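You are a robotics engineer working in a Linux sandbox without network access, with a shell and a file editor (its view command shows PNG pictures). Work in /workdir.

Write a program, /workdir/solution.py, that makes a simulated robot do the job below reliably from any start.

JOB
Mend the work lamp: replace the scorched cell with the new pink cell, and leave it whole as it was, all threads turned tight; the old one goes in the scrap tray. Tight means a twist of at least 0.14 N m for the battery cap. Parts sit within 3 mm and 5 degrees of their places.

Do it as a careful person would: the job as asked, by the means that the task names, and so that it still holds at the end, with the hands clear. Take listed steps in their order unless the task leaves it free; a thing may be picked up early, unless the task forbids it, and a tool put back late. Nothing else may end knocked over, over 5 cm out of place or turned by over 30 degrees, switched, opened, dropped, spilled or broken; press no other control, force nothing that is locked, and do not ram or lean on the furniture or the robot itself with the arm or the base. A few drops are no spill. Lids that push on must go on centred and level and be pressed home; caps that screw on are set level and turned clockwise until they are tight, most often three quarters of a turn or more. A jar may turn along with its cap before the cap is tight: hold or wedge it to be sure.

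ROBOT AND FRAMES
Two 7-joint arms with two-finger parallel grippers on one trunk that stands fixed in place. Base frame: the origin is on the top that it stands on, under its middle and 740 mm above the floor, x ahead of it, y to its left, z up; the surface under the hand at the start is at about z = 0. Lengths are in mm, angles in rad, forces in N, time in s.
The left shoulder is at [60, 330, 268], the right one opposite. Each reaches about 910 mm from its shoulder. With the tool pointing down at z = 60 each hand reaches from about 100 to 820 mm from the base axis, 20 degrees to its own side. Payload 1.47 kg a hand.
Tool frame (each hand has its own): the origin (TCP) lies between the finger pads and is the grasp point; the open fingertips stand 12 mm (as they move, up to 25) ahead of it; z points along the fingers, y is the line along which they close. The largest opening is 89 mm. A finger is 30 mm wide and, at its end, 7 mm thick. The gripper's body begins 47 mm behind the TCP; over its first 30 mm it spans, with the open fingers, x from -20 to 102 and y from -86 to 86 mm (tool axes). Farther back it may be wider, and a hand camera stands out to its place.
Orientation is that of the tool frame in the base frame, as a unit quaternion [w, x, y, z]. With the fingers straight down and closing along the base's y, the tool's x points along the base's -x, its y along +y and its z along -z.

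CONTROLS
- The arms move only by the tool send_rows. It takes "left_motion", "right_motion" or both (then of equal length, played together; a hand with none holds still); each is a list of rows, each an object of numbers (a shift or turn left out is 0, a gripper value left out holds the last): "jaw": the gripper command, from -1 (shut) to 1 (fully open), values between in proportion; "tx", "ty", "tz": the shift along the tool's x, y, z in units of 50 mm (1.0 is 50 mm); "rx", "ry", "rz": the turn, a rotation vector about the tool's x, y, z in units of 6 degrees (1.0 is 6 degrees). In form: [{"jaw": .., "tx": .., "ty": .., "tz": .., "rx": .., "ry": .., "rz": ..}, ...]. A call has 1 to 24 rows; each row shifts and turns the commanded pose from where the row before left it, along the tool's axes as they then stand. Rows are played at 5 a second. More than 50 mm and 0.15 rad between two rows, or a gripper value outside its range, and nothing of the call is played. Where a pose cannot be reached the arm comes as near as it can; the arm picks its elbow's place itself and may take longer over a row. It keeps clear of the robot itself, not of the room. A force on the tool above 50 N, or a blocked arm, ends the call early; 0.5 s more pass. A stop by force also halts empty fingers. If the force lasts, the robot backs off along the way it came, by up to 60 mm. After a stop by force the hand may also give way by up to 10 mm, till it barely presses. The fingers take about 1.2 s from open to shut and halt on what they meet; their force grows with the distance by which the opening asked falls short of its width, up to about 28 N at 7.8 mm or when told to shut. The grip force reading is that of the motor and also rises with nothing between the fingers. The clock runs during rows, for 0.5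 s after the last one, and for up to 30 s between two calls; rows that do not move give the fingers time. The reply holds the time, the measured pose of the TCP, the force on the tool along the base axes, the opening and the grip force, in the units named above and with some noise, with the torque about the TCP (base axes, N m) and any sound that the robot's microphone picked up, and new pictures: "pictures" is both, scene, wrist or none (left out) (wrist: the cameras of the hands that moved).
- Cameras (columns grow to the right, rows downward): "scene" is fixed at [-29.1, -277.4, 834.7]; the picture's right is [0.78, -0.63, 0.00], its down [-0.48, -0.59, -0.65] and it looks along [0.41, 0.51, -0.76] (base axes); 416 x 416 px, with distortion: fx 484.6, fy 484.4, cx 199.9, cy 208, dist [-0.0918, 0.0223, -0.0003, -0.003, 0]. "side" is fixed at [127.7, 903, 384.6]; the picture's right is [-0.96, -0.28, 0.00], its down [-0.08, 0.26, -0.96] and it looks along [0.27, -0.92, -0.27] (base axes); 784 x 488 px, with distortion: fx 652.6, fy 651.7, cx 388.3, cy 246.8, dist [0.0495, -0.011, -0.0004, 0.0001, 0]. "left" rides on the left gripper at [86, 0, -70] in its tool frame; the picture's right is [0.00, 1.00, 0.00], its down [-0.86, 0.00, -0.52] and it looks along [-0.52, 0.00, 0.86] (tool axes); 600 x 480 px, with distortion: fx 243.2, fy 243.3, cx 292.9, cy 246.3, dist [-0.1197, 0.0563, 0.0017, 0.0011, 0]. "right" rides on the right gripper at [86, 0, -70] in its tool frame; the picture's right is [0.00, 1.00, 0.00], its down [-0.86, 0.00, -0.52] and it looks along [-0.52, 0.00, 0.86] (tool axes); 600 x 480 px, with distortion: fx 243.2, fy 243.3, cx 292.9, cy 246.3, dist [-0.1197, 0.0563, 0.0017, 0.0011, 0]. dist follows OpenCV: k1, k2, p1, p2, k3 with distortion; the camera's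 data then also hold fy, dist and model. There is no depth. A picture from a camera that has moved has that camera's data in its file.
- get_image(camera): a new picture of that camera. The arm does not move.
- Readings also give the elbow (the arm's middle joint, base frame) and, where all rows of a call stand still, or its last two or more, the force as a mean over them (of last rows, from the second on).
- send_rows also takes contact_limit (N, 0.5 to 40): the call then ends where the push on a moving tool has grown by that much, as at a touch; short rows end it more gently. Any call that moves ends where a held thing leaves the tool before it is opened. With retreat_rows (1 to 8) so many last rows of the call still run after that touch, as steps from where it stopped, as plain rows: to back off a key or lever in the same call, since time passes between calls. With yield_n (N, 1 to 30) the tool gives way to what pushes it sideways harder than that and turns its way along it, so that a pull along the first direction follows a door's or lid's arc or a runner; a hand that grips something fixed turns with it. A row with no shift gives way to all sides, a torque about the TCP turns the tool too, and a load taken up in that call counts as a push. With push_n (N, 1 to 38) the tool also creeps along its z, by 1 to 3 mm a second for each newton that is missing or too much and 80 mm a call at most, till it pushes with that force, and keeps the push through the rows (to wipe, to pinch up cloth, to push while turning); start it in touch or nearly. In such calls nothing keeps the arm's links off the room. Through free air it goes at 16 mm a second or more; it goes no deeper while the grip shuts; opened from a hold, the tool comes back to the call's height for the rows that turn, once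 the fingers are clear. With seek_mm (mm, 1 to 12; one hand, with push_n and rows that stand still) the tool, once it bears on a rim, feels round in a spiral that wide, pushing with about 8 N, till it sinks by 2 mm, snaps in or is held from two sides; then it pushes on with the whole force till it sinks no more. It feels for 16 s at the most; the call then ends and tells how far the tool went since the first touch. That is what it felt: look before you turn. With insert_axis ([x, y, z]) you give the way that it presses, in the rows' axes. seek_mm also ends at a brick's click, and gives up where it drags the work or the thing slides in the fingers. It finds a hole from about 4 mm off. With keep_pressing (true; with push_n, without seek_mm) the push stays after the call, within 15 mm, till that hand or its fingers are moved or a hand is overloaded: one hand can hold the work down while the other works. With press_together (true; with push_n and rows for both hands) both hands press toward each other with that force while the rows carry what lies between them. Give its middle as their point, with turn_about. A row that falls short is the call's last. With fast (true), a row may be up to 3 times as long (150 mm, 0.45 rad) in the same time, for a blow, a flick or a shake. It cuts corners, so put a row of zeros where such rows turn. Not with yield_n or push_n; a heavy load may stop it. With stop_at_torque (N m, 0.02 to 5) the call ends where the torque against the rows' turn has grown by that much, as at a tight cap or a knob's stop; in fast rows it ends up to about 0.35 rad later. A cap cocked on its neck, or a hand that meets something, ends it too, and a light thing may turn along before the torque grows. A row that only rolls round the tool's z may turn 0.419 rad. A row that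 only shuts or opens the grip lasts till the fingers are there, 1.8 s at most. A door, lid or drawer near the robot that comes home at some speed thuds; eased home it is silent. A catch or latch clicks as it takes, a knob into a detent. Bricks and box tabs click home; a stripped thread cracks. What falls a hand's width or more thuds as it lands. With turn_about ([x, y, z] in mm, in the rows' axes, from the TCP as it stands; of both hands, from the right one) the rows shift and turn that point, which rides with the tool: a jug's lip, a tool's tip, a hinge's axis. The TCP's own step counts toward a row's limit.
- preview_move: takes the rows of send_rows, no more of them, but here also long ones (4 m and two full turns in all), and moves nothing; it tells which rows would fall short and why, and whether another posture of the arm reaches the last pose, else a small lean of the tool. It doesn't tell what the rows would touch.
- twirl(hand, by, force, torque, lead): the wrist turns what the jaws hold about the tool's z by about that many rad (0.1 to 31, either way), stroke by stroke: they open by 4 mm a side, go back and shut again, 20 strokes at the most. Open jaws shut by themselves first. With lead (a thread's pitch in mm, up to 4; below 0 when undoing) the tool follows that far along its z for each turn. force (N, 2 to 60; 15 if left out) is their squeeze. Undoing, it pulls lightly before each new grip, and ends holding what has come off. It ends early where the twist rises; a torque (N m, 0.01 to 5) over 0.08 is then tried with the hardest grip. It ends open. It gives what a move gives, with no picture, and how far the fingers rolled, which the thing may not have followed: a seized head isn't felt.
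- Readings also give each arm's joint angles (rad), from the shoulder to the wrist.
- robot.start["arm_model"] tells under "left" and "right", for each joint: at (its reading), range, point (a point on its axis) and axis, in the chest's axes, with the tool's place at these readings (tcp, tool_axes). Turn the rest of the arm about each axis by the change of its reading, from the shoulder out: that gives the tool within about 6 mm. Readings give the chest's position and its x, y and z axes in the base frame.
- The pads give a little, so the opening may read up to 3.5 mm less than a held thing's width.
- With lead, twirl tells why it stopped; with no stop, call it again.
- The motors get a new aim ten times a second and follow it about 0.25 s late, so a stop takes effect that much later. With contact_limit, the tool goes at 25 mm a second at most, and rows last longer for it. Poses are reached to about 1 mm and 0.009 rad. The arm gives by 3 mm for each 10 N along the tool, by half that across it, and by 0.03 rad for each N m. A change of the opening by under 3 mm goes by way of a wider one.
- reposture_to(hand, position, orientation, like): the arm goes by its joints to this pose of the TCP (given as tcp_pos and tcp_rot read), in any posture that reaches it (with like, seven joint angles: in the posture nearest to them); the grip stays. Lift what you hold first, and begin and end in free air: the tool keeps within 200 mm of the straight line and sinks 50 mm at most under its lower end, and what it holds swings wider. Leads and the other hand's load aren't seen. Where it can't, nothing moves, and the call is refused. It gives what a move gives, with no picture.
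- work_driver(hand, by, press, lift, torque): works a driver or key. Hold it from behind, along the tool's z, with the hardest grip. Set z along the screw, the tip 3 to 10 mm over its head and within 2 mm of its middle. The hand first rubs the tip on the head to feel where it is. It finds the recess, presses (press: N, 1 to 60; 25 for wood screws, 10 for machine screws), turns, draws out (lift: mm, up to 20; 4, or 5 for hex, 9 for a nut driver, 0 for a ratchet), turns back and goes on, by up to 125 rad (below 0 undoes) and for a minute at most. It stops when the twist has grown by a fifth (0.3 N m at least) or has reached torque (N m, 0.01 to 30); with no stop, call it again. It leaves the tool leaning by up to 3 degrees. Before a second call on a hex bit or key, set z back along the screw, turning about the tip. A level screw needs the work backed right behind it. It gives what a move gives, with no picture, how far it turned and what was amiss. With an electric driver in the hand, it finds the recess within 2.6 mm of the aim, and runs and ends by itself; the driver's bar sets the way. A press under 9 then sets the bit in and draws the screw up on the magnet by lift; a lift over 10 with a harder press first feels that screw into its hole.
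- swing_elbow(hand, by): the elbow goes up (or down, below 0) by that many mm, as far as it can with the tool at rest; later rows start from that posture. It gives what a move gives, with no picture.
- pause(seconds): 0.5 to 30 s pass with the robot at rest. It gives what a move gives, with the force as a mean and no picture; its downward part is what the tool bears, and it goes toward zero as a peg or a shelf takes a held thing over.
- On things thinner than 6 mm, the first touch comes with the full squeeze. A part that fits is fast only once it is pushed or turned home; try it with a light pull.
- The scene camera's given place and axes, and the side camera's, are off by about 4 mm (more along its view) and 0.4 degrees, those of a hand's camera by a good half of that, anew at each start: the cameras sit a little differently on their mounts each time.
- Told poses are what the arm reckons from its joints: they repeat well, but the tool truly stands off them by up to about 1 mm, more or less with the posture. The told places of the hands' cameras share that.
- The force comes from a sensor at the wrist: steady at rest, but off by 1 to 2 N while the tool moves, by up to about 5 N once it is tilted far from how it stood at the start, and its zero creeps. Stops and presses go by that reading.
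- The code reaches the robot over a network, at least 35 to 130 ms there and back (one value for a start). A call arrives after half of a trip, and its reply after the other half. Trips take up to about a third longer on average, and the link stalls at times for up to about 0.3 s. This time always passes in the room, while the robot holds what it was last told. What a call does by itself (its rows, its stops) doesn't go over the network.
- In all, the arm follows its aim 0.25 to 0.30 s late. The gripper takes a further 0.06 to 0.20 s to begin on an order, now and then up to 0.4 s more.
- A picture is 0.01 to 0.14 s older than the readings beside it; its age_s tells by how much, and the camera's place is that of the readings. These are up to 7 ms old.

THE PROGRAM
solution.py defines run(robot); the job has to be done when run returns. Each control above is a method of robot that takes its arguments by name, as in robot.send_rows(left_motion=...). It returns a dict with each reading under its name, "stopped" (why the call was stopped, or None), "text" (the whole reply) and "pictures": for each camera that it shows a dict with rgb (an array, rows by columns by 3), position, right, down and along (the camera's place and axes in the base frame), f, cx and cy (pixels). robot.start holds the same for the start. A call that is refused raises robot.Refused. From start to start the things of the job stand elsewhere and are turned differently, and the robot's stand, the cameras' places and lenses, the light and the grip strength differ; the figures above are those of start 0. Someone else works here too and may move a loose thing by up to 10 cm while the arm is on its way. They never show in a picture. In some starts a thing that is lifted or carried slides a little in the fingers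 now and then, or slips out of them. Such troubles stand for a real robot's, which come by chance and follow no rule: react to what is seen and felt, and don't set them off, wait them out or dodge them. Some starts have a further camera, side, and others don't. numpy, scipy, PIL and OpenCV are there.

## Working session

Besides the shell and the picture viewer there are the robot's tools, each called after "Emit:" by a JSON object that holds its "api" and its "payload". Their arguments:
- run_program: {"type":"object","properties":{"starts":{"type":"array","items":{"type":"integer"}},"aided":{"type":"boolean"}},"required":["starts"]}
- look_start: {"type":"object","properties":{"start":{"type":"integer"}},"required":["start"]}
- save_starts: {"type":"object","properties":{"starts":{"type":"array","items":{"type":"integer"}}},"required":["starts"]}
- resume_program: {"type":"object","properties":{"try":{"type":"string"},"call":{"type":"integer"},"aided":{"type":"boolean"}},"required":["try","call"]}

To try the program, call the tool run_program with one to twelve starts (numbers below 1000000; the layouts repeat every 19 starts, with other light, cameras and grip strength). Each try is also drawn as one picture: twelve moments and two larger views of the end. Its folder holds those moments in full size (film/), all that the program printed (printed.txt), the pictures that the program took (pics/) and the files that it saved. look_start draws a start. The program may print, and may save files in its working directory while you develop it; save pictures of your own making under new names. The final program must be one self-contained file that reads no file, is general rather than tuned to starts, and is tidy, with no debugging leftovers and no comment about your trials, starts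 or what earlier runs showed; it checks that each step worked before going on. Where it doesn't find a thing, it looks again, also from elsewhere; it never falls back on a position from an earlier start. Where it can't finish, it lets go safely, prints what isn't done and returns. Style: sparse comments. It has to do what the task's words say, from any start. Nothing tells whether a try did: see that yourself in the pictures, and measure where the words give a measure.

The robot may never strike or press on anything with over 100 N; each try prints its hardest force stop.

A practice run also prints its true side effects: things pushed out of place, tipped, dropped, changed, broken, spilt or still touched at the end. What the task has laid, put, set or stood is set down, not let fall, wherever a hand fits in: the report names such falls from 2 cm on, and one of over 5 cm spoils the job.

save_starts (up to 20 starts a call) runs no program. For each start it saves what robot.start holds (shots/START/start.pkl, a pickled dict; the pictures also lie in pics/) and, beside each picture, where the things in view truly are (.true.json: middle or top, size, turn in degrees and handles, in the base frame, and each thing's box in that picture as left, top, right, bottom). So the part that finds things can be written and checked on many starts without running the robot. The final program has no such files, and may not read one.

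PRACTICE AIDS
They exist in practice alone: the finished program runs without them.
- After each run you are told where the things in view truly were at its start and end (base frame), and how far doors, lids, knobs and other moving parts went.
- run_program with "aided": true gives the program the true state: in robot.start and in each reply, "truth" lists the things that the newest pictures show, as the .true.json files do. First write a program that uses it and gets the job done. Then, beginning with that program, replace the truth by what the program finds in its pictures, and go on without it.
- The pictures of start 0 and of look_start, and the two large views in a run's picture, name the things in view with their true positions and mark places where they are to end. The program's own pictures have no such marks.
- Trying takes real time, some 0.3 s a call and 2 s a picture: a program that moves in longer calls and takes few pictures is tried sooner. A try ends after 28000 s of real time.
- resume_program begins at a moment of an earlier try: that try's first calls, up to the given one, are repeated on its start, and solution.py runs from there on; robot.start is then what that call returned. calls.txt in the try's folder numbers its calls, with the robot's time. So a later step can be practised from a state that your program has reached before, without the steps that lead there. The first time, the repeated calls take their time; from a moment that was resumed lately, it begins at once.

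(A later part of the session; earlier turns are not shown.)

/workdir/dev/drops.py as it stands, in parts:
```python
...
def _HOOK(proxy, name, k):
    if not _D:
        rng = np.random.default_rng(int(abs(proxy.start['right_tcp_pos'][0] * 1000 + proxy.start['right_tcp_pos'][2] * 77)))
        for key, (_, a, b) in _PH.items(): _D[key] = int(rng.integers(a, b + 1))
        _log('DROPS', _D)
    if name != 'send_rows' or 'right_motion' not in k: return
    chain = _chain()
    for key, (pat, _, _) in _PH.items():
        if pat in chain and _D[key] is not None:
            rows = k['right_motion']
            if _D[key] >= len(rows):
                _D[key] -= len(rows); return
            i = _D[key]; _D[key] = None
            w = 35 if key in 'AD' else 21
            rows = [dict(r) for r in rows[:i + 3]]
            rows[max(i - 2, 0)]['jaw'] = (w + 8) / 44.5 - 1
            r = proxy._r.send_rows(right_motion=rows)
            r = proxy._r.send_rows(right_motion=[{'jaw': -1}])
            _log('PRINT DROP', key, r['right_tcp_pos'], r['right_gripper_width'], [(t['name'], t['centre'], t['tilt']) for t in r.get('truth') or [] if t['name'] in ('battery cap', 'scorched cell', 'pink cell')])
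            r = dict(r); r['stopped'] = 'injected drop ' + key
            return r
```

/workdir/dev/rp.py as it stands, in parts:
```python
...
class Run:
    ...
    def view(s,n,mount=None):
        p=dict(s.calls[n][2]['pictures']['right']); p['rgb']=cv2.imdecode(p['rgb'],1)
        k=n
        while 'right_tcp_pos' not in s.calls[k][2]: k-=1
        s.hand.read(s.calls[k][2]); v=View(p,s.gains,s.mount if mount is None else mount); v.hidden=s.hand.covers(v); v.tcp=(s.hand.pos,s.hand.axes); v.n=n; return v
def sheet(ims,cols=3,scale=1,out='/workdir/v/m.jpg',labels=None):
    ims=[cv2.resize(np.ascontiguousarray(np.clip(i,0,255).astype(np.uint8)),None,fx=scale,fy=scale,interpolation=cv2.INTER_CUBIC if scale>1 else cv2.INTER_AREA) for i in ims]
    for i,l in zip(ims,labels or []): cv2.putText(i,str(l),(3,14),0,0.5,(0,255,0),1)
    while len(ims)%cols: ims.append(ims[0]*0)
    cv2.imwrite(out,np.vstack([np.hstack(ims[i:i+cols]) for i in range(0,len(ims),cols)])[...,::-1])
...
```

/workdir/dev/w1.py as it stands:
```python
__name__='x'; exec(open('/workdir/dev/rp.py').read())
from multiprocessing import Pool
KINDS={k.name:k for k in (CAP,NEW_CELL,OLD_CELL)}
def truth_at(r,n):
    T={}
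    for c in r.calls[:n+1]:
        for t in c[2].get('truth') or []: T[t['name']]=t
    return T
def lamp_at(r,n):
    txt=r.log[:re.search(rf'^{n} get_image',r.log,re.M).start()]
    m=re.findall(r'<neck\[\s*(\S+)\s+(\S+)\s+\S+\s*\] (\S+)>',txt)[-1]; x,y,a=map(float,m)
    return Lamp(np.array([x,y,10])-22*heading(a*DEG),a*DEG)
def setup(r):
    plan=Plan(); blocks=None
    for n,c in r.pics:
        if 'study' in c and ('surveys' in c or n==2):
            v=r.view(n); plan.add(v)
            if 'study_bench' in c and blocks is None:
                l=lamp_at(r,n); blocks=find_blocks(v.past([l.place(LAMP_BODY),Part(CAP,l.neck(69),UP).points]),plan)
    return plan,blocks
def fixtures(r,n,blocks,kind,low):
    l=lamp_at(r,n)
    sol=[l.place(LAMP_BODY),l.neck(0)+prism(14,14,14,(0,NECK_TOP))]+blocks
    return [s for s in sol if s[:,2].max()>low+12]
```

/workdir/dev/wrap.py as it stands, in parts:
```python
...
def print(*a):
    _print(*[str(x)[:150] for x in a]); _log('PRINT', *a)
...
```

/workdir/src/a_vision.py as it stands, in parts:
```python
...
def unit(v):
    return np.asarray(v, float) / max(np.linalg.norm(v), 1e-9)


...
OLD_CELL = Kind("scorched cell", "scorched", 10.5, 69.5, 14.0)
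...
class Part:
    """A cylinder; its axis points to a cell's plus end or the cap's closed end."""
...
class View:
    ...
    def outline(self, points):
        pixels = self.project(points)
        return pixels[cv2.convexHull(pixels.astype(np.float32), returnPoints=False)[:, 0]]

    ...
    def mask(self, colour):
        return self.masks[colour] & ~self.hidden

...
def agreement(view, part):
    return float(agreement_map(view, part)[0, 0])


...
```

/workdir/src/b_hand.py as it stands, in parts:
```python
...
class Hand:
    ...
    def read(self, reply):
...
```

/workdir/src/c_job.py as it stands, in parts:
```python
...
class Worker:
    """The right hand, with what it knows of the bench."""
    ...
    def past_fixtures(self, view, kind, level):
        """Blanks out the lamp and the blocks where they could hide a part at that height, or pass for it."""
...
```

```bash
cd /workdir && for s in 49 50 51 52 53 54; do echo == $s; grep "PRINT DROP" runs/015_start$s/log.txt | sed -E 's/\.0//g; s/PRINT DROP//; s/(battery|cell)//g' | cut -c1-170; done; python dev/tr3.py 015_start50 B 52 scor | grep -v "IMG $\|set_jaws.*w[345]\|let_go\|inspect>\|look_at\|find_\|cell_in" | cut -c1-150; grep -n "measure_part" runs/015_start50/log.txt | sed -E 's/ +/ /g' | cut -c1-120 | head -32
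```

```text
== 49
 A [369.9, -37.4, 96.3] 0 [('pink ', [378, -243, 10], 90), (' cap', [365, -22, 25], 180)]
 B [348.5, 208.6, 140.8] 0 [('pink ', [378, -243, 10], 90), (' cap', [365, -22, 25], 180), ('scorched ', [338, 127, 45], 0)]
 C [339.3, -6.7, 158.4] 0 [('pink ', [374, -62, 45], 0), (' cap', [365, -22, 25], 180)]
 D [350, -15.6, 128.3] 0 [('pink ', [322, 20, 53], 0), (' cap', [371, -42, 25], 0)]
== 50
 A [354.8, 29, 112.8] 0 [('pink ', [312, -206, 10], 90), (' cap', [364, 24, 25], 180)]
 B [343.3, 217.2, 140] 0 [('pink ', [312, -206, 10], 90), (' cap', [364, 24, 25], 180), ('scorched ', [284, 175, 21], 90)]
 C [365.3, 0.7, 127.2] 0 [('pink ', [388, -18, 34], 64), (' cap', [363, 26, 25], 180)]
 D [359.3, 10.8, 84.2] 0 [('pink ', [322, 71, 53], 0), (' cap', [385, -9, 25], 0)]
== 51
 A [380.1, -149.7, 56.7] 34.6 [('pink ', [287, -188, 45], 0), (' cap', [366, -147, 25], 0)]
 B [350.2, 115.5, 140] 0 [('pink ', [287, -188, 45], 0), (' cap', [366, -147, 25], 0), ('scorched ', [362, 121, 25], 90)]
 D [322.2, -81.3, 155.1] 0 [('pink ', [321, -80, 53], 0), (' cap', [346, -123, 28], 90), ('scorched ', [362, 121, 25], 90)]
== 52
 A [369.3, -87.4, 79.6] 0 [('pink ', [296, -155, 45], 0), (' cap', [370, -95, 25], 180)]
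 B [322.2, -28.6, 158.6] 0 [('pink ', [296, -155, 45], 0), (' cap', [370, -95, 25], 180), ('scorched ', [322, -29, 53], 0)]
 D [362.9, -78.7, 104.2] 0 [('pink ', [322, -30, 53], 0), (' cap', [383, -100, 25], 0)]
== 53
 A [353.2, 31.8, 107.1] 0 [('pink ', [301, -101, 45], 0), (' cap', [386, 2, 28], 90)]
 B [340.8, 198.2, 140.1] 0 [('pink ', [301, -101, 45], 0), (' cap', [386, 2, 28], 90), ('scorched ', [85, 237, 11], 90)]
== 54
 A [321.2, -39.3, 78.7] 0 [('pink ', [249, -139, 45], 0), (' cap', [335, -75, 28], 90)]
 B [272.2, 20.4, 157.2] 0 [('pink ', [249, -139, 45], 0), (' cap', [335, -75, 28], 90), ('scorched ', [272, 20, 53], 0)]
 C [265, -26.7, 150.7] 0 [('pink ', [251, -42, 21], 90), (' cap', [335, -75, 28], 90), ('scorched ', [308, 227, 25], 90)]
 D [323, -60.2, 51.6] 0 [('pink ', [271, 20, 53], 0), (' cap', [360, -88, 25], 0)]
    PRINT DROP B [343.3, 217.2, 140.0] 0.0 [('pink cell', [312.0, -206.0, 10.0], 90), ('battery cap', [364.0, 24.0, 25.0], 180), ('scorched cell', [28
    PRINT Setback: injected drop B
114 surveys>travel [342, 214, 319] az-180 t0 F1 w40 j [0.4, -0.2, 1.6, -1.9]  
     = spot_parts [[0.6906599998474121 <scorched cell c[295.76 165.77 44.75] a[0. 0. 1.] low 10.0>]] 0.3s
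     = spot_parts [[0.5575078129768372 <scorched cell c[291.5 171.22 98.65] a[0. 0. 1.] low 63.9>]] 0.3s
     = measure_part <scorched cell c[292.76 164.77 48.01] a[-0.33 0.23 0.91] low 12.0> 0.7s
     = measure_part <scorched cell c[292.76 164.77 48.01] a[-0.33 0.23 0.91] low 12.0> 1.4s
130 grip>travel [283, 171, 140] az145 t-0 F0 w31 j [0.3, -0.1, 1.0, -1.3]  
131 grip>travel [284, 172, 124] az145 t-0 F0 w31 j [0.3, -0.1, 0.9, -1.3]  
133 grip>feel [284, 172, 97] az145 t-0 F0 w31 j [0.3, -0.2, 0.9, -1.3]  
134 grip>feel [283, 172, 94] az145 t-0 F0 w31 j [0.3, -0.2, 0.8, -1.3]  
135 shut_on>set_jaws [283, 172, 94] az145 t-0 F0 w0 j [0.3, -0.2, 0.8, -1.3]  
    PRINT Setback: the scorched cell is not between the fingers
     = measure_part <scorched cell c[291.76 164.77 51.02] a[-0.32 0.24 0.91] low 15.0> 0.5s
     = measure_part <scorched cell c[291.76 164.77 51.02] a[-0.32 0.24 0.91] low 15.0> 1.1s
153 grip>travel [282, 172, 140] az143 t0 F0 w31 j [0.2, -0.1, 0.9, -1.3]  
154 grip>travel [283, 172, 127] az143 t0 F0 w31 j [0.2, -0.1, 0.9, -1.3]  
156 grip>feel [283, 171, 101] az143 t0 F0 w31 j [0.2, -0.1, 0.9, -1.3]  
157 grip>feel [283, 172, 97] az143 t0 F0 w31 j [0.2, -0.1, 0.8, -1.3]  
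158 shut_on>set_jaws [283, 172, 97] az143 t0 F0 w0 j [0.2, -0.1, 0.8, -1.3]  
    PRINT Setback: the scorched cell is not between the fingers
174: = measure_part <battery cap c[363.98 22.94 21.74] a[-0. -0. -1.] low 7.2> 0.5s
188: = measure_part <battery cap c[364.2 22.85 21.07] a[-0. -0. -1.] low 6.6> 1.0s
245: = measure_part <scorched cell c[292.76 164.77 48.01] a[-0.33 0.23 0.91] low 12.0> 0.7s
259: = measure_part <scorched cell c[292.76 164.77 48.01] a[-0.33 0.23 0.91] low 12.0> 1.4s
302: = measure_part <scorched cell c[291.76 164.77 51.02] a[-0.32 0.24 0.91] low 15.0> 0.5s
316: = measure_part <scorched cell c[291.76 164.77 51.02] a[-0.32 0.24 0.91] low 15.0> 1.1s
359: = measure_part <scorched cell c[291.76 164.77 50.04] a[-0.32 0.24 0.91] low 14.0> 0.5s
373: = measure_part <scorched cell c[291.76 164.77 50.04] a[-0.32 0.24 0.91] low 14.0> 1.0s
416: = measure_part <scorched cell c[291.76 163.77 50.05] a[-0.34 0.22 0.91] low 14.0> 0.6s
430: = measure_part <scorched cell c[291.76 163.77 50.05] a[-0.34 0.22 0.91] low 14.0> 1.0s
473: = measure_part <scorched cell c[291.76 164.77 50.05] a[-0.33 0.23 0.91] low 14.0> 0.7s
487: = measure_part <scorched cell c[291.76 164.77 50.05] a[-0.33 0.23 0.91] low 14.0> 1.0s
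530: = measure_part <scorched cell c[291.76 164.77 50.06] a[-0.32 0.24 0.91] low 14.1> 0.5s
545: = measure_part <scorched cell c[291.76 164.77 50.06] a[-0.32 0.24 0.91] low 14.1> 1.1s
588: = measure_part <scorched cell c[292.76 164.77 50.07] a[-0.32 0.24 0.91] low 14.1> 0.8s
602: = measure_part <scorched cell c[292.76 164.77 50.07] a[-0.32 0.24 0.91] low 14.1> 1.4s
645: = measure_part <scorched cell c[291.76 165.77 51.09] a[-0.32 0.24 0.91] low 15.1> 0.7s
659: = measure_part <scorched cell c[291.76 165.77 51.09] a[-0.32 0.24 0.91] low 15.1> 1.8s
702: = measure_part <scorched cell c[290.76 165.77 50.1 ] a[-0.32 0.24 0.91] low 14.1> 0.8s
716: = measure_part <scorched cell c[290.76 165.77 50.1 ] a[-0.32 0.24 0.91] low 14.1> 1.7s
759: = measure_part <scorched cell c[283.76 174.77 21.55] a[-0.71 0.71 0. ] low 11.1> 1.0s
773: = measure_part <scorched cell c[283.76 174.77 21.55] a[-0.71 0.71 0. ] low 11.1> 1.9s
823: = measure_part <pink cell c[ 311.76 -205.87 10.36] a[-0.05 -1. -0.03] low -1.1> 0.9s
836: = measure_part <pink cell c[ 311.72 -206.05 10.36] a[-0.06 -1. -0.01] low -0.5> 1.7s
865: = measure_part <pink cell c[429.02 -98.95 20.17] a[ 0.14 0.99 -0.01] low 9.5> 0.9s
878: = measure_part <pink cell c[429.05 -98.98 20.08] a[ 0.14 0.99 -0. ] low 9.6> 1.5s
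907: = measure_part <pink cell c[428.46 -99.74 44.55] a[0. 0. 1.] low 9.8> 0.9s
951: = measure_part <pink cell c[388.04 -18.65 33.38] a[-0.33 0.84 0.44] low 8.7> 1.0s
965: = measure_part <pink cell c[387.74 -18.18 34.19] a[-0.33 0.84 0.43] low 9.9> 1.8s
1007: = measure_part <pink cell c[388.03 -18.49 34.29] a[-0.33 0.84 0.44] low 9.6> 0.8s
1021: = measure_part <pink cell c[387.97 -18.18 34.35] a[-0.32 0.84 0.43] low 10.0> 1.4s
1063: = measure_part <pink cell c[388.72 -18.22 33.5 ] a[-0.33 0.84 0.43] low 9.1> 0.6s
```

```bash
cd /workdir && python - <<'E'
exec(open('/workdir/dev/w1.py').read())
r=Run('015_start50'); ims=[]
ns=[n for n,c in r.pics if c.startswith('scrap') and c.endswith('inspect>look')][:4]
true=Part(OLD_CELL,np.array([284,175,20.5]),unit([-1,1,0])); false=Part(OLD_CELL,np.array([292.76,164.77,48]),unit([-.33,.23,.91]))
w=Worker.__new__(Worker); w.lamp=lamp_at(r,ns[0]); w.blocks=[]
A=[];B=[]
for n in ns:
    v=w.past_fixtures(r.view(n),OLD_CELL,10); print(n,agreement(v,true),agreement(v,false))
    a=v.rgb*1.6; b=a.copy(); b[v.mask('scorched')]=[0,0,255]; b[v.hidden]*=0.4
    cv2.polylines(b,[v.outline(true.points).astype(np.int32)],True,(0,255,0)); cv2.polylines(b,[v.outline(false.points).astype(np.int32)],True,(255,0,0))
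    A.append(a[130:290,220:380]); B.append(b[130:290,220:380])
sheet(A+B,4,2)
E
```

```text
121 0.5229466557502747 0.7939411401748657
123 0.23209910094738007 0.7828881740570068
126 0.04479314759373665 0.05297115817666054
128 0.3875228762626648 0.10167820006608963
```

View /workdir/v/m.jpg

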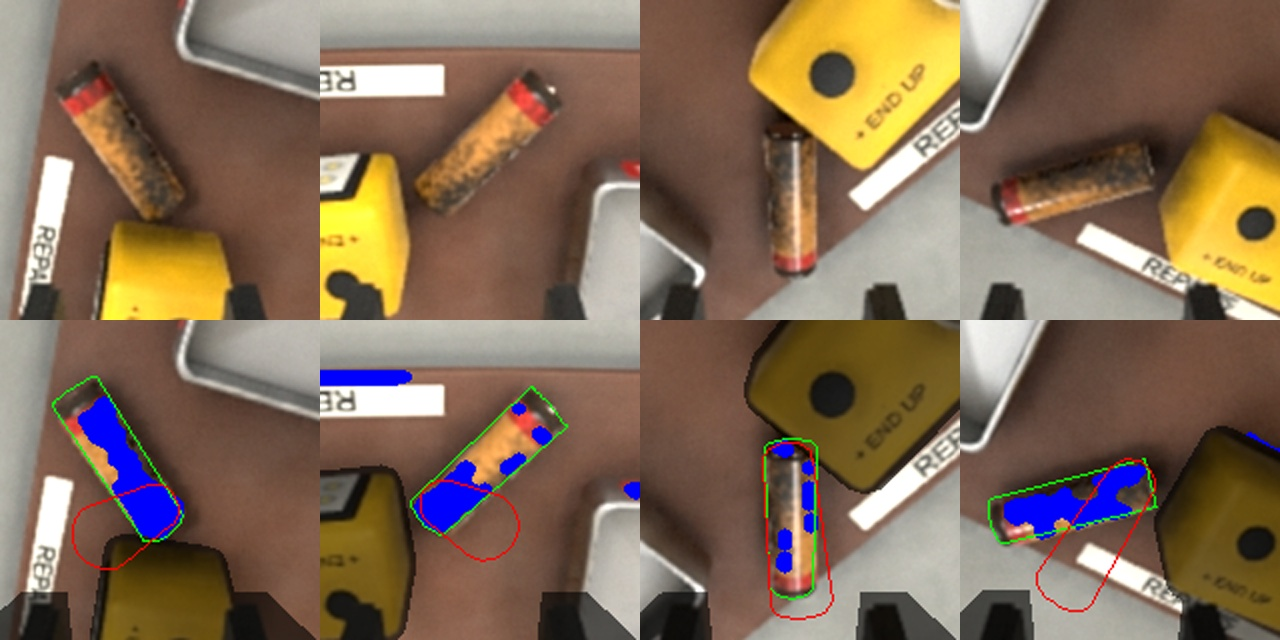

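```bash
cd /workdir && cat src/a_vision.py
```

```text
"""Replaces the work lamp's scorched cell. Lengths are in mm, angles in rad, forces in N."""
import copy
from dataclasses import dataclass

import cv2
import numpy as np
from scipy import ndimage
from scipy.optimize import least_squares
from scipy.spatial.transform import Rotation

DEG = np.pi / 180
UP = np.array([0.0, 0.0, 1.0])

BOARD_COLOUR = np.array([80.0, 57.0, 46.0])
BOARD_Z, BLOCK_HEIGHT = 10.0, 17.0
TRAY_HALF, TRAY_HEIGHT, TRAY_FLOOR = (60.0, 50.0), 30.0, 4.0
# Heights above the lamp's foot.
BORE_FLOOR, LAMP_TOP, NECK_TOP, CAP_SEAT, CAP_LOOSE = 8.0, 53.9, 60.0, 54.3, 59.0
NECK_OFFSET = 22.0
THREAD_TURNS, THREAD_PITCH = 3.0, 1.5
TIGHT_TORQUE = 0.205
# Pressing the cap down this hard keeps the lamp from turning along.
HOLD_DOWN, HOLD_FIRM = 10.0, 13.5
# Where to feel for the bore round its measured middle: distance and degrees.
NEAR_TAPS = [(0, 0)] + [(1.3, d) for d in (0, 180, 60, 240, 120, 300)]
WIDE_TAPS = NEAR_TAPS[:3] + [(2.6, d) for d in (0, 180, 30, 210, 330, 150, 90, 270)]


# ---------------------------------------------------------------- geometry

def turn(rotvec):
    return cv2.Rodrigues(np.asarray(rotvec, float))[0]


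def unit(v):
    return np.asarray(v, float) / max(np.linalg.norm(v), 1e-9)


def heading(angle):
    return np.array([np.cos(angle), np.sin(angle), 0.0])


def bearing(v):
    return float(np.arctan2(v[1], v[0]))


def wrap(angle):
    return (angle + np.pi) % (2 * np.pi) - np.pi


def at(point, z):
    return np.array([point[0], point[1], z], float)


def apart(a, b):
    return float(np.hypot(a[0] - b[0], a[1] - b[1]))


def axes_along(axis):
    x = unit(np.cross(axis, np.eye(3)[np.argmin(np.abs(axis))]))
    return np.c_[x, np.cross(axis, x), axis]


def corners(xs, ys, zs):
    return np.array([(x, y, z) for x in xs for y in ys for z in zs], float)


def prism(half_x, half_y, radius, levels, steps=8):
    """Points round an upright box with rounded corners, at the given heights."""
    a = (np.arange(4 * steps) + 0.5) * np.pi / (2 * steps)
    x = np.sign(np.cos(a)) * (half_x - radius) + radius * np.cos(a)
    y = np.sign(np.sin(a)) * (half_y - radius) + radius * np.sin(a)
    return np.vstack([np.c_[x, y, np.full(len(a), z)] for z in levels])


LAMP_BODY = np.vstack([prism(45.1 - inset, 26.1 - inset, 6.3 - inset, (rise, LAMP_TOP - rise), 3)
                       for inset, rise in ((0, 4.3), (1.35, 1.35), (4.3, 0))])
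LAMP_BUTTON = prism(6.7, 6.7, 6.7, (LAMP_TOP, 55.8)) + [-25.8, 6.2, 0]


class Kind:
    def __init__(self, name, colour, radius, length, grip_depth):
        self.name, self.colour, self.radius, self.length, self.grip_depth = name, colour, radius, length, grip_depth
        self.points = prism(radius, radius, radius, (-length / 2, length / 2))


CAP = Kind("battery cap", "black", 17.5, 29.0, 20.0)
NEW_CELL = Kind("pink cell", "pink", 10.5, 69.5, 14.0)
OLD_CELL = Kind("scorched cell", "scorched", 10.5, 69.5, 14.0)


@dataclass
class Part:
    """A cylinder; its axis points to a cell's plus end or the cap's closed end."""
    kind: Kind
    centre: np.ndarray
    axis: np.ndarray

    @property
    def points(self):
        return self.centre + self.kind.points @ axes_along(self.axis).T

    @property
    def foot(self):
        return self.centre - self.axis * self.kind.length / 2

    @property
    def low(self):
        return float(self.points[:, 2].min())

    @property
    def high(self):
        return float(self.points[:, 2].max())

    @property
    def stands(self):
        return abs(self.axis[2]) > np.cos(25 * DEG)

    def width_along(self, direction):
        return float(np.ptp(self.points @ direction))

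    def carried(self, pos, axes):
        return Part(self.kind, pos + axes @ self.centre, axes @ self.axis)

    def relative_to(self, pos, axes):
        return Part(self.kind, axes.T @ (self.centre - pos), axes.T @ self.axis)


def resting(kind, point, axis):
    """The part whose centre is above the point and whose lowest edge is level with it."""
    return Part(kind, point - UP * Part(kind, np.zeros(3), axis).low, axis)


def shifts_within(across, height, step):
    return np.mgrid[-across:across + 1:step, -across:across + 1:step, -height:height + 1:step].reshape(3, -1).T


LEVEL_AXES = [UP] + [heading(yaw) for yaw in np.arange(0, 180, 15) * DEG]
LEANING_AXES = [unit(heading(yaw) + UP * np.tan(rise * DEG)) for rise in (18, 40, 66) for yaw in np.arange(0, 360, 20) * DEG]


@dataclass
class Box:
    """The lamp or the tray: the middle of its foot and the bearing of its long side."""
    foot: np.ndarray
    yaw: float

    def place(self, points):
        return self.foot + np.asarray(points, float) @ turn(UP * self.yaw).T


class Lamp(Box):
    def neck(self, height):
        return self.place([NECK_OFFSET, 0, height])

    @property
    def solids(self):
        return [self.place(LAMP_BODY), self.neck(0) + prism(14, 14, 14, (0, NECK_TOP))]


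# ---------------------------------------------------------------- pictures

def balance(rgb):
    """Channel gains that bring the brown board to its reference colour."""
    soft = cv2.GaussianBlur(np.asarray(rgb, np.float32), (0, 0), 1.5)
    r, g, b = np.moveaxis(soft / (soft.sum(axis=2, keepdims=True) + 1), 2, 0)
    brown = (r - g > 0.07) & (r - g < 0.24) & (g - b > -0.02) & (g - b < 0.14) & (soft[..., 0] > 40)
    if brown.sum() < 2000:
        return np.ones(3, np.float32)
    return (BOARD_COLOUR / np.median(soft[brown], axis=0)).astype(np.float32)


def morph(mask, operation, size):
    kernel = cv2.getStructuringElement(cv2.MORPH_ELLIPSE, (size, size))
    return cv2.morphologyEx(mask.astype(np.uint8), operation, kernel).astype(bool)


def colours(rgb):
    """For each colour, a mask and a score that is high inside things of that colour."""
    r, g, b = np.moveaxis(cv2.GaussianBlur(rgb, (0, 0), 0.9), 2, 0)
    total = r + g + b + 1
    masks = {
        "yellow": (g - b > 0.18 * total) & (g > 40) & (r > g),
        "pink": (r + b - 2 * g > 0.15 * total) & (r + b - 2 * g > 26) & (r > b),
        "black": ((total < 165) & (g > 0.82 * r) & (np.maximum(g, b) < r + 10)) | (total < 70),
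        "board": (r - g > 0.07 * total) & (r - g < 0.2 * total) & (g > b) & (g - b < 0.13 * total) & (r > 36),
        "grey": (total > 120) & (abs(r - g) + abs(g - b) < 0.09 * total),
        "white": total > 420,
    }
    # The cap's flanks mirror the yellow lamp.
    masks["black"] |= (r < 70) & (g > 0.74 * r) & (g < r) & (b > 0.25 * r) & (g - b > 0.56 * (r - b))
    tinted = (r - b > 0.14 * total) & ~morph(masks["yellow"] & (g > 75), cv2.MORPH_DILATE, 7)
    masks["amber"] = tinted & (g - b > 0.46 * (r - b)) & (r > g) & (g < 85)
    masks["warm"] = (r - b > 0.08 * total) & (r < 105)
    on_grey = masks["warm"] & (cv2.blur(masks["grey"].astype(np.float32), (71, 71)) > 0.58)
    red = (r - g > 0.25 * total) & (r > 40) & (r < 130)
    burnt = morph(masks["amber"] | tinted & masks["warm"] & (b < 0.42 * r) | on_grey | red, cv2.MORPH_OPEN, 2)
    masks["scorched"] = morph(morph(burnt, cv2.MORPH_CLOSE, 7), cv2.MORPH_OPEN, 7)
    r, g, b = np.moveaxis(rgb, 2, 0)
    return masks, {"yellow": (r + g) / 2 - b, "pink": r + b - 2 * g, "black": -r}


class View:
    """A picture with its camera; mount corrects the camera's told pose (shift, then turn)."""

    def __init__(self, picture, gains, mount=np.zeros(6)):
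        self.rgb = np.asarray(picture["rgb"], np.float32) * gains
        self.masks, self.scores = colours(self.rgb)
        self.hidden = np.zeros(self.rgb.shape[:2], bool)
        self.told_pos = np.array(picture["position"], float)
        self.told_axes = np.array([picture["right"], picture["down"], picture["along"]], float).T
        f = picture["f"]
        self.lens = np.array([[f, 0, picture["cx"]], [0, picture.get("fy", f), picture["cy"]], [0, 0, 1]], float)
        self.dist = np.array(picture.get("dist", np.zeros(5)), float)
        self.set_mount(mount)

    def set_mount(self, mount):
        self.pos = self.told_pos + self.told_axes @ mount[:3]
        self.axes = self.told_axes @ turn(mount[3:])

    def project(self, points):
        q = (np.atleast_2d(points) - self.pos) @ self.axes
        x, y = np.clip(q[:, :2] / np.maximum(q[:, 2:], 1.0), -4, 4).T
        k1, k2, p1, p2, k3 = self.dist
        r2 = x * x + y * y
        radial = 1 + r2 * (k1 + r2 * (k2 + r2 * k3))
        u = x * radial + 2 * p1 * x * y + p2 * (r2 + 2 * x * x)
        v = y * radial + p1 * (r2 + 2 * y * y) + 2 * p2 * x * y
        return np.c_[u, v] * np.diag(self.lens)[:2] + self.lens[:2, 2]

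    def on_level(self, pixels, z):
        flat = cv2.undistortPoints(np.array(pixels, float).reshape(-1, 1, 2), self.lens, self.dist)[:, 0]
        rays = np.c_[flat, np.ones(len(flat))] @ self.axes.T
        return self.pos + rays * ((z - self.pos[2]) / np.minimum(rays[:, 2:], -0.05))

    def outline(self, points):
        pixels = self.project(points)
        return pixels[cv2.convexHull(pixels.astype(np.float32), returnPoints=False)[:, 0]]

    def silhouette(self, points):
        return filled(self.outline(points), self.hidden.shape)

    def past(self, solids, where=True):
        """This view with the given solids blanked out."""
        view = copy.copy(self)
        for solid in solids:
            view.hidden = view.hidden | morph(self.silhouette(solid), cv2.MORPH_DILATE, 9) & where
        return view

    def mask(self, colour):
        return self.masks[colour] & ~self.hidden

    def edges(self, blob, colour):
        """Sub-pixel points on the convex stretches of a blob's outline."""
        contours = cv2.findContours(blob.astype(np.uint8), cv2.RETR_EXTERNAL, cv2.CHAIN_APPROX_NONE)[0]
        contour = max(contours, key=len)
        hull = cv2.convexHull(contour)
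        points = contour[::1 + len(contour) // 160, 0].astype(float)
        keep = np.all((points > 3) & (points < np.array(blob.shape[::-1]) - 4), axis=1)
        keep &= outside_by(hull[:, 0].astype(float), points) > -2.5
        keep &= sample(morph(self.hidden, cv2.MORPH_DILATE, 3).astype(np.float32), points) < 0.5
        points = points[keep]
        soft = cv2.GaussianBlur(cv2.fillConvexPoly(np.zeros(blob.shape, np.float32), hull, 1), (0, 0), 2)
        normals = np.stack([sample(soft, points - d) - sample(soft, points + d) for d in np.eye(2)], axis=1)
        normals = (normals / (np.linalg.norm(normals, axis=1, keepdims=True) + 1e-9))[:, None]
        steps = np.arange(-3, 3.6, 0.25)
        line = points[:, None] + steps[:, None] * normals
        score = cv2.GaussianBlur(self.scores[colour], (0, 0), 0.6)
        fall = sample(score, line - 0.6 * normals) - sample(score, line + 0.6 * normals)
        weight = np.maximum(fall - 0.6 * fall.max(axis=1, keepdims=True), 0) + 1e-9
        return points + normals[:, 0] * (weight @ steps / weight.sum(axis=1))[:, None]


def filled(polygon, shape):
    return cv2.fillConvexPoly(np.zeros(shape, np.uint8), np.round(polygon * 8).astype(np.int32), 1, shift=3).view(bool)


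def sample(image, pixels):
    return ndimage.map_coordinates(image, [pixels[..., 1], pixels[..., 0]], order=1, mode="nearest")


def outside_by(polygon, pixels):
    side = np.roll(polygon, -1, axis=0) - polygon
    normal = np.c_[side[:, 1], -side[:, 0]] / (np.linalg.norm(side, axis=1, keepdims=True) + 1e-12)
    return (pixels @ normal.T - (polygon * normal).sum(axis=1)).max(axis=1)


def blobs(mask, least):
    count, labels, stats, _ = cv2.connectedComponentsWithStats(mask.astype(np.uint8))
    area = stats[:, cv2.CC_STAT_AREA]
    return [labels == i for i in sorted(range(1, count), key=lambda i: -area[i])[:16] if area[i] >= least]


def pixels_of(blob):
    return np.argwhere(blob)[:, ::-1].astype(float)


def share(mask, region):
    return float((mask & region).sum() / max(region.sum(), 1))


def solve(residuals, start, scale, spread=0.6):
    return least_squares(residuals, start, x_scale=scale, loss="cauchy", f_scale=spread, ftol=1e-4, max_nfev=30)


# ---------------------------------------------------------------- finding the lamp

def lamp_residuals(lamp, view, body, button):
    return np.r_[outside_by(view.outline(lamp.place(LAMP_BODY)), body),
                 outside_by(view.outline(lamp.place(LAMP_BUTTON)), button)]


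def fit_lamp(view, body, button, z):
    spot = view.on_level(button.mean(axis=0), z + LAMP_BUTTON[:, 2].mean())[0]

    def residuals(p):
        return lamp_residuals(Lamp(at(p, z), p[2]), view, body, button)

    starts = [at(spot - turn(UP * yaw) @ LAMP_BUTTON.mean(axis=0), yaw) for yaw in np.arange(-180, 180, 10) * DEG]
    start = min(starts, key=lambda p: np.abs(residuals(p)).mean())
    fit = solve(residuals, solve(residuals, start, [1, 1, 0.03], 3).x, [1, 1, 0.03], 0.5)
    near = np.abs(fit.fun[:len(body)]) < max(1.8, 0.022 * np.ptp(body, axis=0).max())
    return float(near.mean()), Lamp(at(fit.x, z), wrap(fit.x[2]))


def find_lamp(view, z=BOARD_Z):
    """The lamp, and the edges of its yellow body and black button; None if it is not seen."""
    best, found = 0.65, None
    for blob in blobs(view.mask("yellow"), 500)[:6]:
        for hole in blobs(ndimage.binary_fill_holes(blob) & ~blob, 10)[:4]:
            size = 4 * view.on_level(pixels_of(hole), z + 55)[:, :2].std(axis=0)
            if size.min() < 5.5 or size.max() > 17:
                continue
            body, button = view.edges(blob, "yellow"), view.edges(hole, "black")
            if len(body) < 30 or len(button) < 8:
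                continue
            match, lamp = fit_lamp(view, body, button, z)
            if match > best:
                best, found = match, (lamp, body, button)
    return found


def calibrate(lamp, sightings):
    """The lamp's pose and the hand camera's mount error that best explain several views."""
    def posed(p):
        return Lamp(at(p, lamp.foot[2]), wrap(p[2]))

    def residuals(p):
        for view, _, _ in sightings:
            view.set_mount(p[3:])
        return np.concatenate([p[3:6] / 3, p[6:] / 0.005] + [lamp_residuals(posed(p), *seen) for seen in sightings])

    scale = [1, 1, 0.02, 1, 1, 1, 0.005, 0.005, 0.005]
    rough = solve(residuals, np.r_[lamp.foot[:2], lamp.yaw, np.zeros(6)], scale, 3).x
    best = solve(residuals, rough, scale, 0.4).x
    residuals(best)
    misfit = max(np.median(np.abs(lamp_residuals(posed(best), *seen))) for seen in sightings)
    return posed(best), best[3:], misfit


# ---------------------------------------------------------------- finding the cells and the cap

def agreement_map(view, part, reach=0):
    """How well (0 to 1) the part's colour fills its silhouette and stops at its outline.

    It is given for shifts of up to reach pixels, and is -1 where too little of the part would show.
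    """
    outline = view.outline(part.points)
    corner = np.floor(outline.min(axis=0)) - 7
    size = np.minimum(np.ptp(outline, axis=0).astype(int) + 15, 500)
    shape = filled(outline - corner, size[::-1])
    inner = morph(shape, cv2.MORPH_ERODE, 3)
    band = morph(shape, cv2.MORPH_DILATE, 11) & ~morph(shape, cv2.MORPH_DILATE, 5)
    if part.kind is OLD_CELL:
        # Its ends are not scorched.
        toward = part.axis * np.sign((view.pos - part.centre) @ part.axis)
        near_end = part.points[(part.points - part.centre) @ toward > 0]
        inner &= ~filled(view.outline(np.vstack([near_end, near_end - 5 * toward])) - corner, size[::-1])

    def count(mask, region):
        window = cv2.warpAffine(mask.view(np.uint8), np.c_[np.eye(2), reach - corner], (size + 2 * reach).tolist())
        return cv2.matchTemplate(window, region.view(np.uint8), cv2.TM_CCORR)

    mask, seen = view.mask(part.kind.colour), count(~view.hidden, inner)
    score = (count(mask, inner) / (seen + 1)) ** 2 * (1 - count(mask, band) / (count(~view.hidden, band) + 1))
    score *= 0.6 + 0.4 * seen / (inner.sum() + 1)
    if part.kind is OLD_CELL:
        score *= count(view.mask("amber"), inner) > 0.12 * seen
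    return np.where(seen > max(40, 0.45 * inner.sum()), score, -1)


def agreement(view, part):
    return float(agreement_map(view, part)[0, 0])


def best_match(views, parts, shifts):
    """Of the parts, each tried at all the shifts, the one that agrees best with the views."""
    def shifted(part):
        scores = []
        for view in views:
            moves = view.project(part.centre + shifts) - view.project(part.centre)
            reach = min(int(np.abs(moves).max()) + 1, 100)
            scores.append(sample(agreement_map(view, part, reach), moves + reach))
        scores = np.maximum(scores, 0.2).mean(axis=0) * (0.88 if 0.05 < abs(part.axis[2]) < 0.999 else 1)
        return float(scores.max()), Part(part.kind, part.centre + shifts[scores.argmax()], part.axis)

    return max(map(shifted, parts), key=lambda pair: pair[0])


def fit_part(part, sightings, lean=True):
    """The pose near the given one whose outline best runs through the edges seen."""
    frame = axes_along(part.axis)[:, :2]

    def posed(p):
        return Part(part.kind, p[:3], unit(part.axis + frame @ p[3:]) if lean else part.axis)

    def residuals(p):
        points = posed(p).points
        return np.concatenate([outside_by(view.outline(points), edges) for view, edges in sightings])

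    count = 5 if lean else 3
    start, scale = np.r_[part.centre, 0, 0][:count], [1, 1, 1, 0.03, 0.03][:count]
    fit = solve(residuals, solve(residuals, start, scale, 4).x, scale)
    return fit.cost, posed(fit.x)


def spot_parts(view, kind, plan, level=BOARD_Z):
    """Likely places of a part that rests at that height, each after its score."""
    found = []
    for blob in blobs(morph(view.mask(kind.colour), cv2.MORPH_OPEN, 11 if kind is CAP else 3), 60):
        spot = view.on_level(pixels_of(blob).mean(axis=0), level + kind.radius)[0]
        if blob.sum() < 6000 and plan.is_open(spot):
            parts = [resting(kind, at(spot, level), axis) for axis in LEVEL_AXES]
            found.append(best_match([view], parts, shifts_within(36, 0, 2)))
    return [(score, part) for score, part in found if score > 0.4]


def edges_near(view, part, margin):
    shape = view.silhouette(part.points)
    near = morph(shape, cv2.MORPH_DILATE, 2 * margin + 5)
    blob = max(blobs(view.mask(part.kind.colour) & near, 100), key=lambda b: share(b, shape), default=None)
    if blob is None or share(blob, shape) < 0.2:
        return np.zeros((0, 2))
    edges = view.edges(blob, part.kind.colour)
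    return edges[np.abs(outside_by(view.outline(part.points), edges)) < margin]


def face_colour(view, points):
    pixels = view.project(points)
    return np.array([sample(view.rgb[..., i], pixels) for i in range(3)]).T


def plus_end_vote(view, cell):
    """Above 0 where the red band lies at the end that the axis points to."""
    toward = view.pos - cell.centre
    side = unit(toward - cell.axis * (toward @ cell.axis)) * cell.kind.radius
    redness = []
    for sign in (1, -1):
        rgb = face_colour(view, cell.centre + side + sign * np.arange(20, 32)[:, None] * cell.axis)
        redness.append(np.max((rgb[:, 0] - rgb[:, 1:].max(axis=1)) / (rgb.sum(axis=1) + 30)))
    return redness[0] - redness[1]


def closed_end_vote(view, cap):
    """Above 0 where the cap's plain, closed face lies at the end that the axis points to."""
    facing = unit(view.pos - cap.centre) @ cap.axis
    middle = cap.centre + np.sign(facing) * cap.axis * CAP.length / 2
    disc = np.vstack([prism(r, r, r, (0,), 4) for r in (4, 8, 12)]) @ axes_along(cap.axis).T
    dark, bright = np.percentile(face_colour(view, middle + disc).sum(axis=1), [15, 85])
    return facing ** 3 * (1 if dark > 0.6 * bright else -1)


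def measure_part(views, guess):
    """A part's pose from close views; None unless two of them agree with it."""
    kind = guess.kind
    parts = [resting(kind, at(guess.centre, guess.low), axis) for axis in LEVEL_AXES + LEANING_AXES]
    part = best_match(views, parts, shifts_within(30, 15, 3))[1]
    for angle in (8 * DEG, 3 * DEG):
        parts = [Part(kind, part.centre, turn(UP * angle * sign) @ part.axis) for sign in (0, 1, -1)]
        part = best_match(views, parts, shifts_within(4, 6, 1))[1]
    views = [view for view in views if agreement(view, part) > 0.45]
    if len(views) < 2 or not -8 < part.low < 100:
        return None
    if kind is OLD_CELL:
        return part
    sightings = [(view, edges_near(view, part, 5)) for view in views]
    if sorted(len(edges) for _, edges in sightings)[-2] < 15:
        return None
    cost, leaning = fit_part(part, sightings)
    upright_cost, part = fit_part(Part(kind, part.centre, UP), sightings, lean=False)
    if abs(leaning.axis[2]) < np.cos((10 if kind is CAP else 6) * DEG) and cost < 0.75 * upright_cost:
        part = leaning
    misfit = np.concatenate([outside_by(view.outline(part.points), edges) for view, edges in sightings])
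    if np.median(np.abs(misfit)) > 1.4 or sorted(agreement(view, part) for view in views)[-2] < 0.45:
        return None
    vote = closed_end_vote if kind is CAP else plus_end_vote
    if sum(vote(view, part) for view in views) < 0:
        part.axis = -part.axis
    return part


def fit_held(view, held, pos, axes):
    """A held part in tool axes, from the hand's picture; flat pads leave it one plane to move in."""
    edges = edges_near(view, held.carried(pos, axes), 30)
    if len(edges) < 15:
        return None

    def posed(p):
        return Part(held.kind, p[:3], turn([p[3], p[4], 0]) @ held.axis)

    def residuals(p):
        points = posed(p).carried(pos, axes).points
        return np.r_[outside_by(view.outline(points), edges), p[1], 100 * p[3]]

    scale = [1, 1, 1, 0.03, 0.03]
    part = posed(solve(residuals, solve(residuals, np.r_[held.centre, 0, 0], scale, 4).x, scale).x)
    return part if agreement(view, part.carried(pos, axes)) > 0.45 else None


def cell_in_bore(view, lamp):
    """Which cell's end stands out of the lamp's open neck; None if the yellow lamp shows there."""
    top = lamp.neck(BORE_FLOOR + NEW_CELL.length)
    ring = view.silhouette(prism(10, 10, 10, (0,)) + top) & ~view.silhouette(prism(6, 6, 6, (0,)) + top)
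    if share(view.masks["pink"], ring) > 0.6:
        return NEW_CELL
    return None if share(view.masks["yellow"], ring) > 0.3 else OLD_CELL


# ---------------------------------------------------------------- the bench from above

class Plan:
    """A top view of the bench on a grid: where the board is bare, and how high the rest stands."""
    CELL = 2.0
    ORIGIN = np.array([0.0, -700.0])
    GRID = np.stack(np.mgrid[0:400, 0:700], axis=-1) * CELL + ORIGIN

    def __init__(self):
        self.bare, self.table, self.board = np.zeros((3,) + self.GRID.shape[:2], bool)
        self.ground = np.zeros(self.bare.shape, np.float32)

    def add(self, view):
        seen = self.lay(view, ~view.hidden, BOARD_Z) > 0.9
        flat = view.masks["grey"] & ~view.masks["white"] | morph(view.masks["pink"], cv2.MORPH_DILATE, 7)
        self.bare[seen] = self.lay(view, view.masks["board"], BOARD_Z)[seen] > 0.5
        self.table[seen] = self.lay(view, flat, 0)[seen] > 0.5
        patches = blobs(morph(self.bare, cv2.MORPH_OPEN, 5), 2000)
        if not patches:
            return
        self.board = self.footprint(self.GRID[np.any(patches, axis=0)])
        # Other things, and all that is well behind the board, are taken for heaps that rise from their edges.
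        level = morph(morph(self.table, cv2.MORPH_OPEN, 5) | self.board, cv2.MORPH_CLOSE, 9)
        level &= self.GRID[..., 0] < self.GRID[self.board][:, 0].max() + 50
        clutter = ~ndimage.binary_propagation(self.board, mask=level)
        self.ground[:] = np.minimum(2 * self.CELL * ndimage.distance_transform_edt(clutter), 280)
        self.ground[self.board] = BOARD_Z

    def is_open(self, point):
        """Whether a point is on the board, or near it and not deep among other things."""
        cell = self.index(point)
        distance = ndimage.distance_transform_edt(~self.board)[cell] * self.CELL
        return point[0] > 130 and self.ground[cell] < 50 and distance < 200

    @classmethod
    def lay(cls, view, image, z):
        points = np.c_[cls.GRID.reshape(-1, 2), np.full(cls.GRID[..., 0].size, z)]
        pixels = view.project(points).reshape(cls.GRID.shape).astype(np.float32)
        return cv2.remap(image.astype(np.float32), pixels, None, cv2.INTER_LINEAR)

    @classmethod
    def index(cls, points):
        cells = np.round((np.atleast_2d(points)[:, :2] - cls.ORIGIN) / cls.CELL).astype(np.int32)
        return tuple(np.clip(cells, 0, np.array(cls.GRID.shape[:2]) - 1).T)

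    @classmethod
    def footprint(cls, points):
        hull = cv2.convexHull(np.array(cls.index(points)[::-1], np.int32).T.copy())
        return cv2.fillConvexPoly(np.zeros(cls.GRID.shape[:2], np.uint8), hull, 1).astype(bool)


def find_blocks(view, plan):
    """The corners of the low black blocks on the board, such as the new cell's holder."""
    dark, levels = ndimage.binary_fill_holes(view.mask("black")), (BOARD_Z, BOARD_Z + BLOCK_HEIGHT)
    base = np.all([plan.lay(view, dark, z) > 0.5 for z in levels], axis=0) & plan.board
    boxes = (cv2.minAreaRect(plan.GRID[blob].astype(np.float32)) for blob in blobs(morph(base, cv2.MORPH_OPEN, 11), 250))
    return [np.array([at(corner, z) for corner in cv2.boxPoints(box) for z in levels]) for box in boxes]


def holds_old_cell(view, tray):
    """A cell that lies in the tray covers much of its floor; one that stands must be clear of the rim."""
    def covered(inset):
        inside = view.silhouette(tray.place(prism(*np.subtract(TRAY_HALF, inset), 8, (TRAY_HEIGHT,))))
        return share(morph(view.mask("warm") & inside, cv2.MORPH_OPEN, 7), inside)

    return covered(7) > 0.06 or covered(24) > 0.04


def find_tray(view):
    """The place where all four sides of the tray's bright rim show, round a grey floor."""
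    light = np.log(cv2.GaussianBlur(view.rgb[..., 2], (0, 0), 0.7) + 15)
    images = (light, np.where(view.hidden, 0.6, view.masks["grey"]), ~view.hidden)
    layers = np.dstack([Plan.lay(view, image, BOARD_Z + TRAY_HEIGHT) for image in images])
    layers[..., 2] = morph(layers[..., 2] > 0.9, cv2.MORPH_ERODE, 9)
    long, short = (int(half / Plan.CELL) for half in TRAY_HALF)
    best, tray = 0.6, None
    for degrees in range(0, 180, 3):
        warp = cv2.getRotationMatrix2D((350, 200), degrees, 1) + [[0, 0, 0], [0, 0, 150]]
        light, grey, seen = cv2.split(cv2.warpAffine(layers, warp, (700, 700)))
        sides = []
        for axis, half, run in ((0, long, (2 * short - 8, 1)), (1, short, (1, 2 * long - 8))):
            before, after = np.roll(light, 3, axis), np.roll(light, -3, axis)
            rim = np.clip((light - (before + after) / 2) / 0.2, 0, 1)
            rim = cv2.blur(cv2.dilate(rim, np.ones((3, 3))) * seen + 0.55 * (1 - seen), run)
            sides += [np.roll(rim, half, axis), np.roll(rim, -half, axis)]
        floor = np.minimum(cv2.blur(grey, (2 * short - 10, 2 * long - 10)) / 0.75, 1)
        score = cv2.blur(floor ** 2 * (np.mean(sides, axis=0) + np.min(sides, axis=0)) / 2, (2, 2))
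        row, column = np.unravel_index(np.argmax(score), score.shape)
        if score[row, column] > best:
            back = cv2.invertAffineTransform(warp)[::-1]
            middle = back @ [column - 0.5, row - 0.5, 1] * Plan.CELL + Plan.ORIGIN
            best, tray = score[row, column], Box(at(middle, BOARD_Z), bearing(back[:, 1]))
    return tray
```

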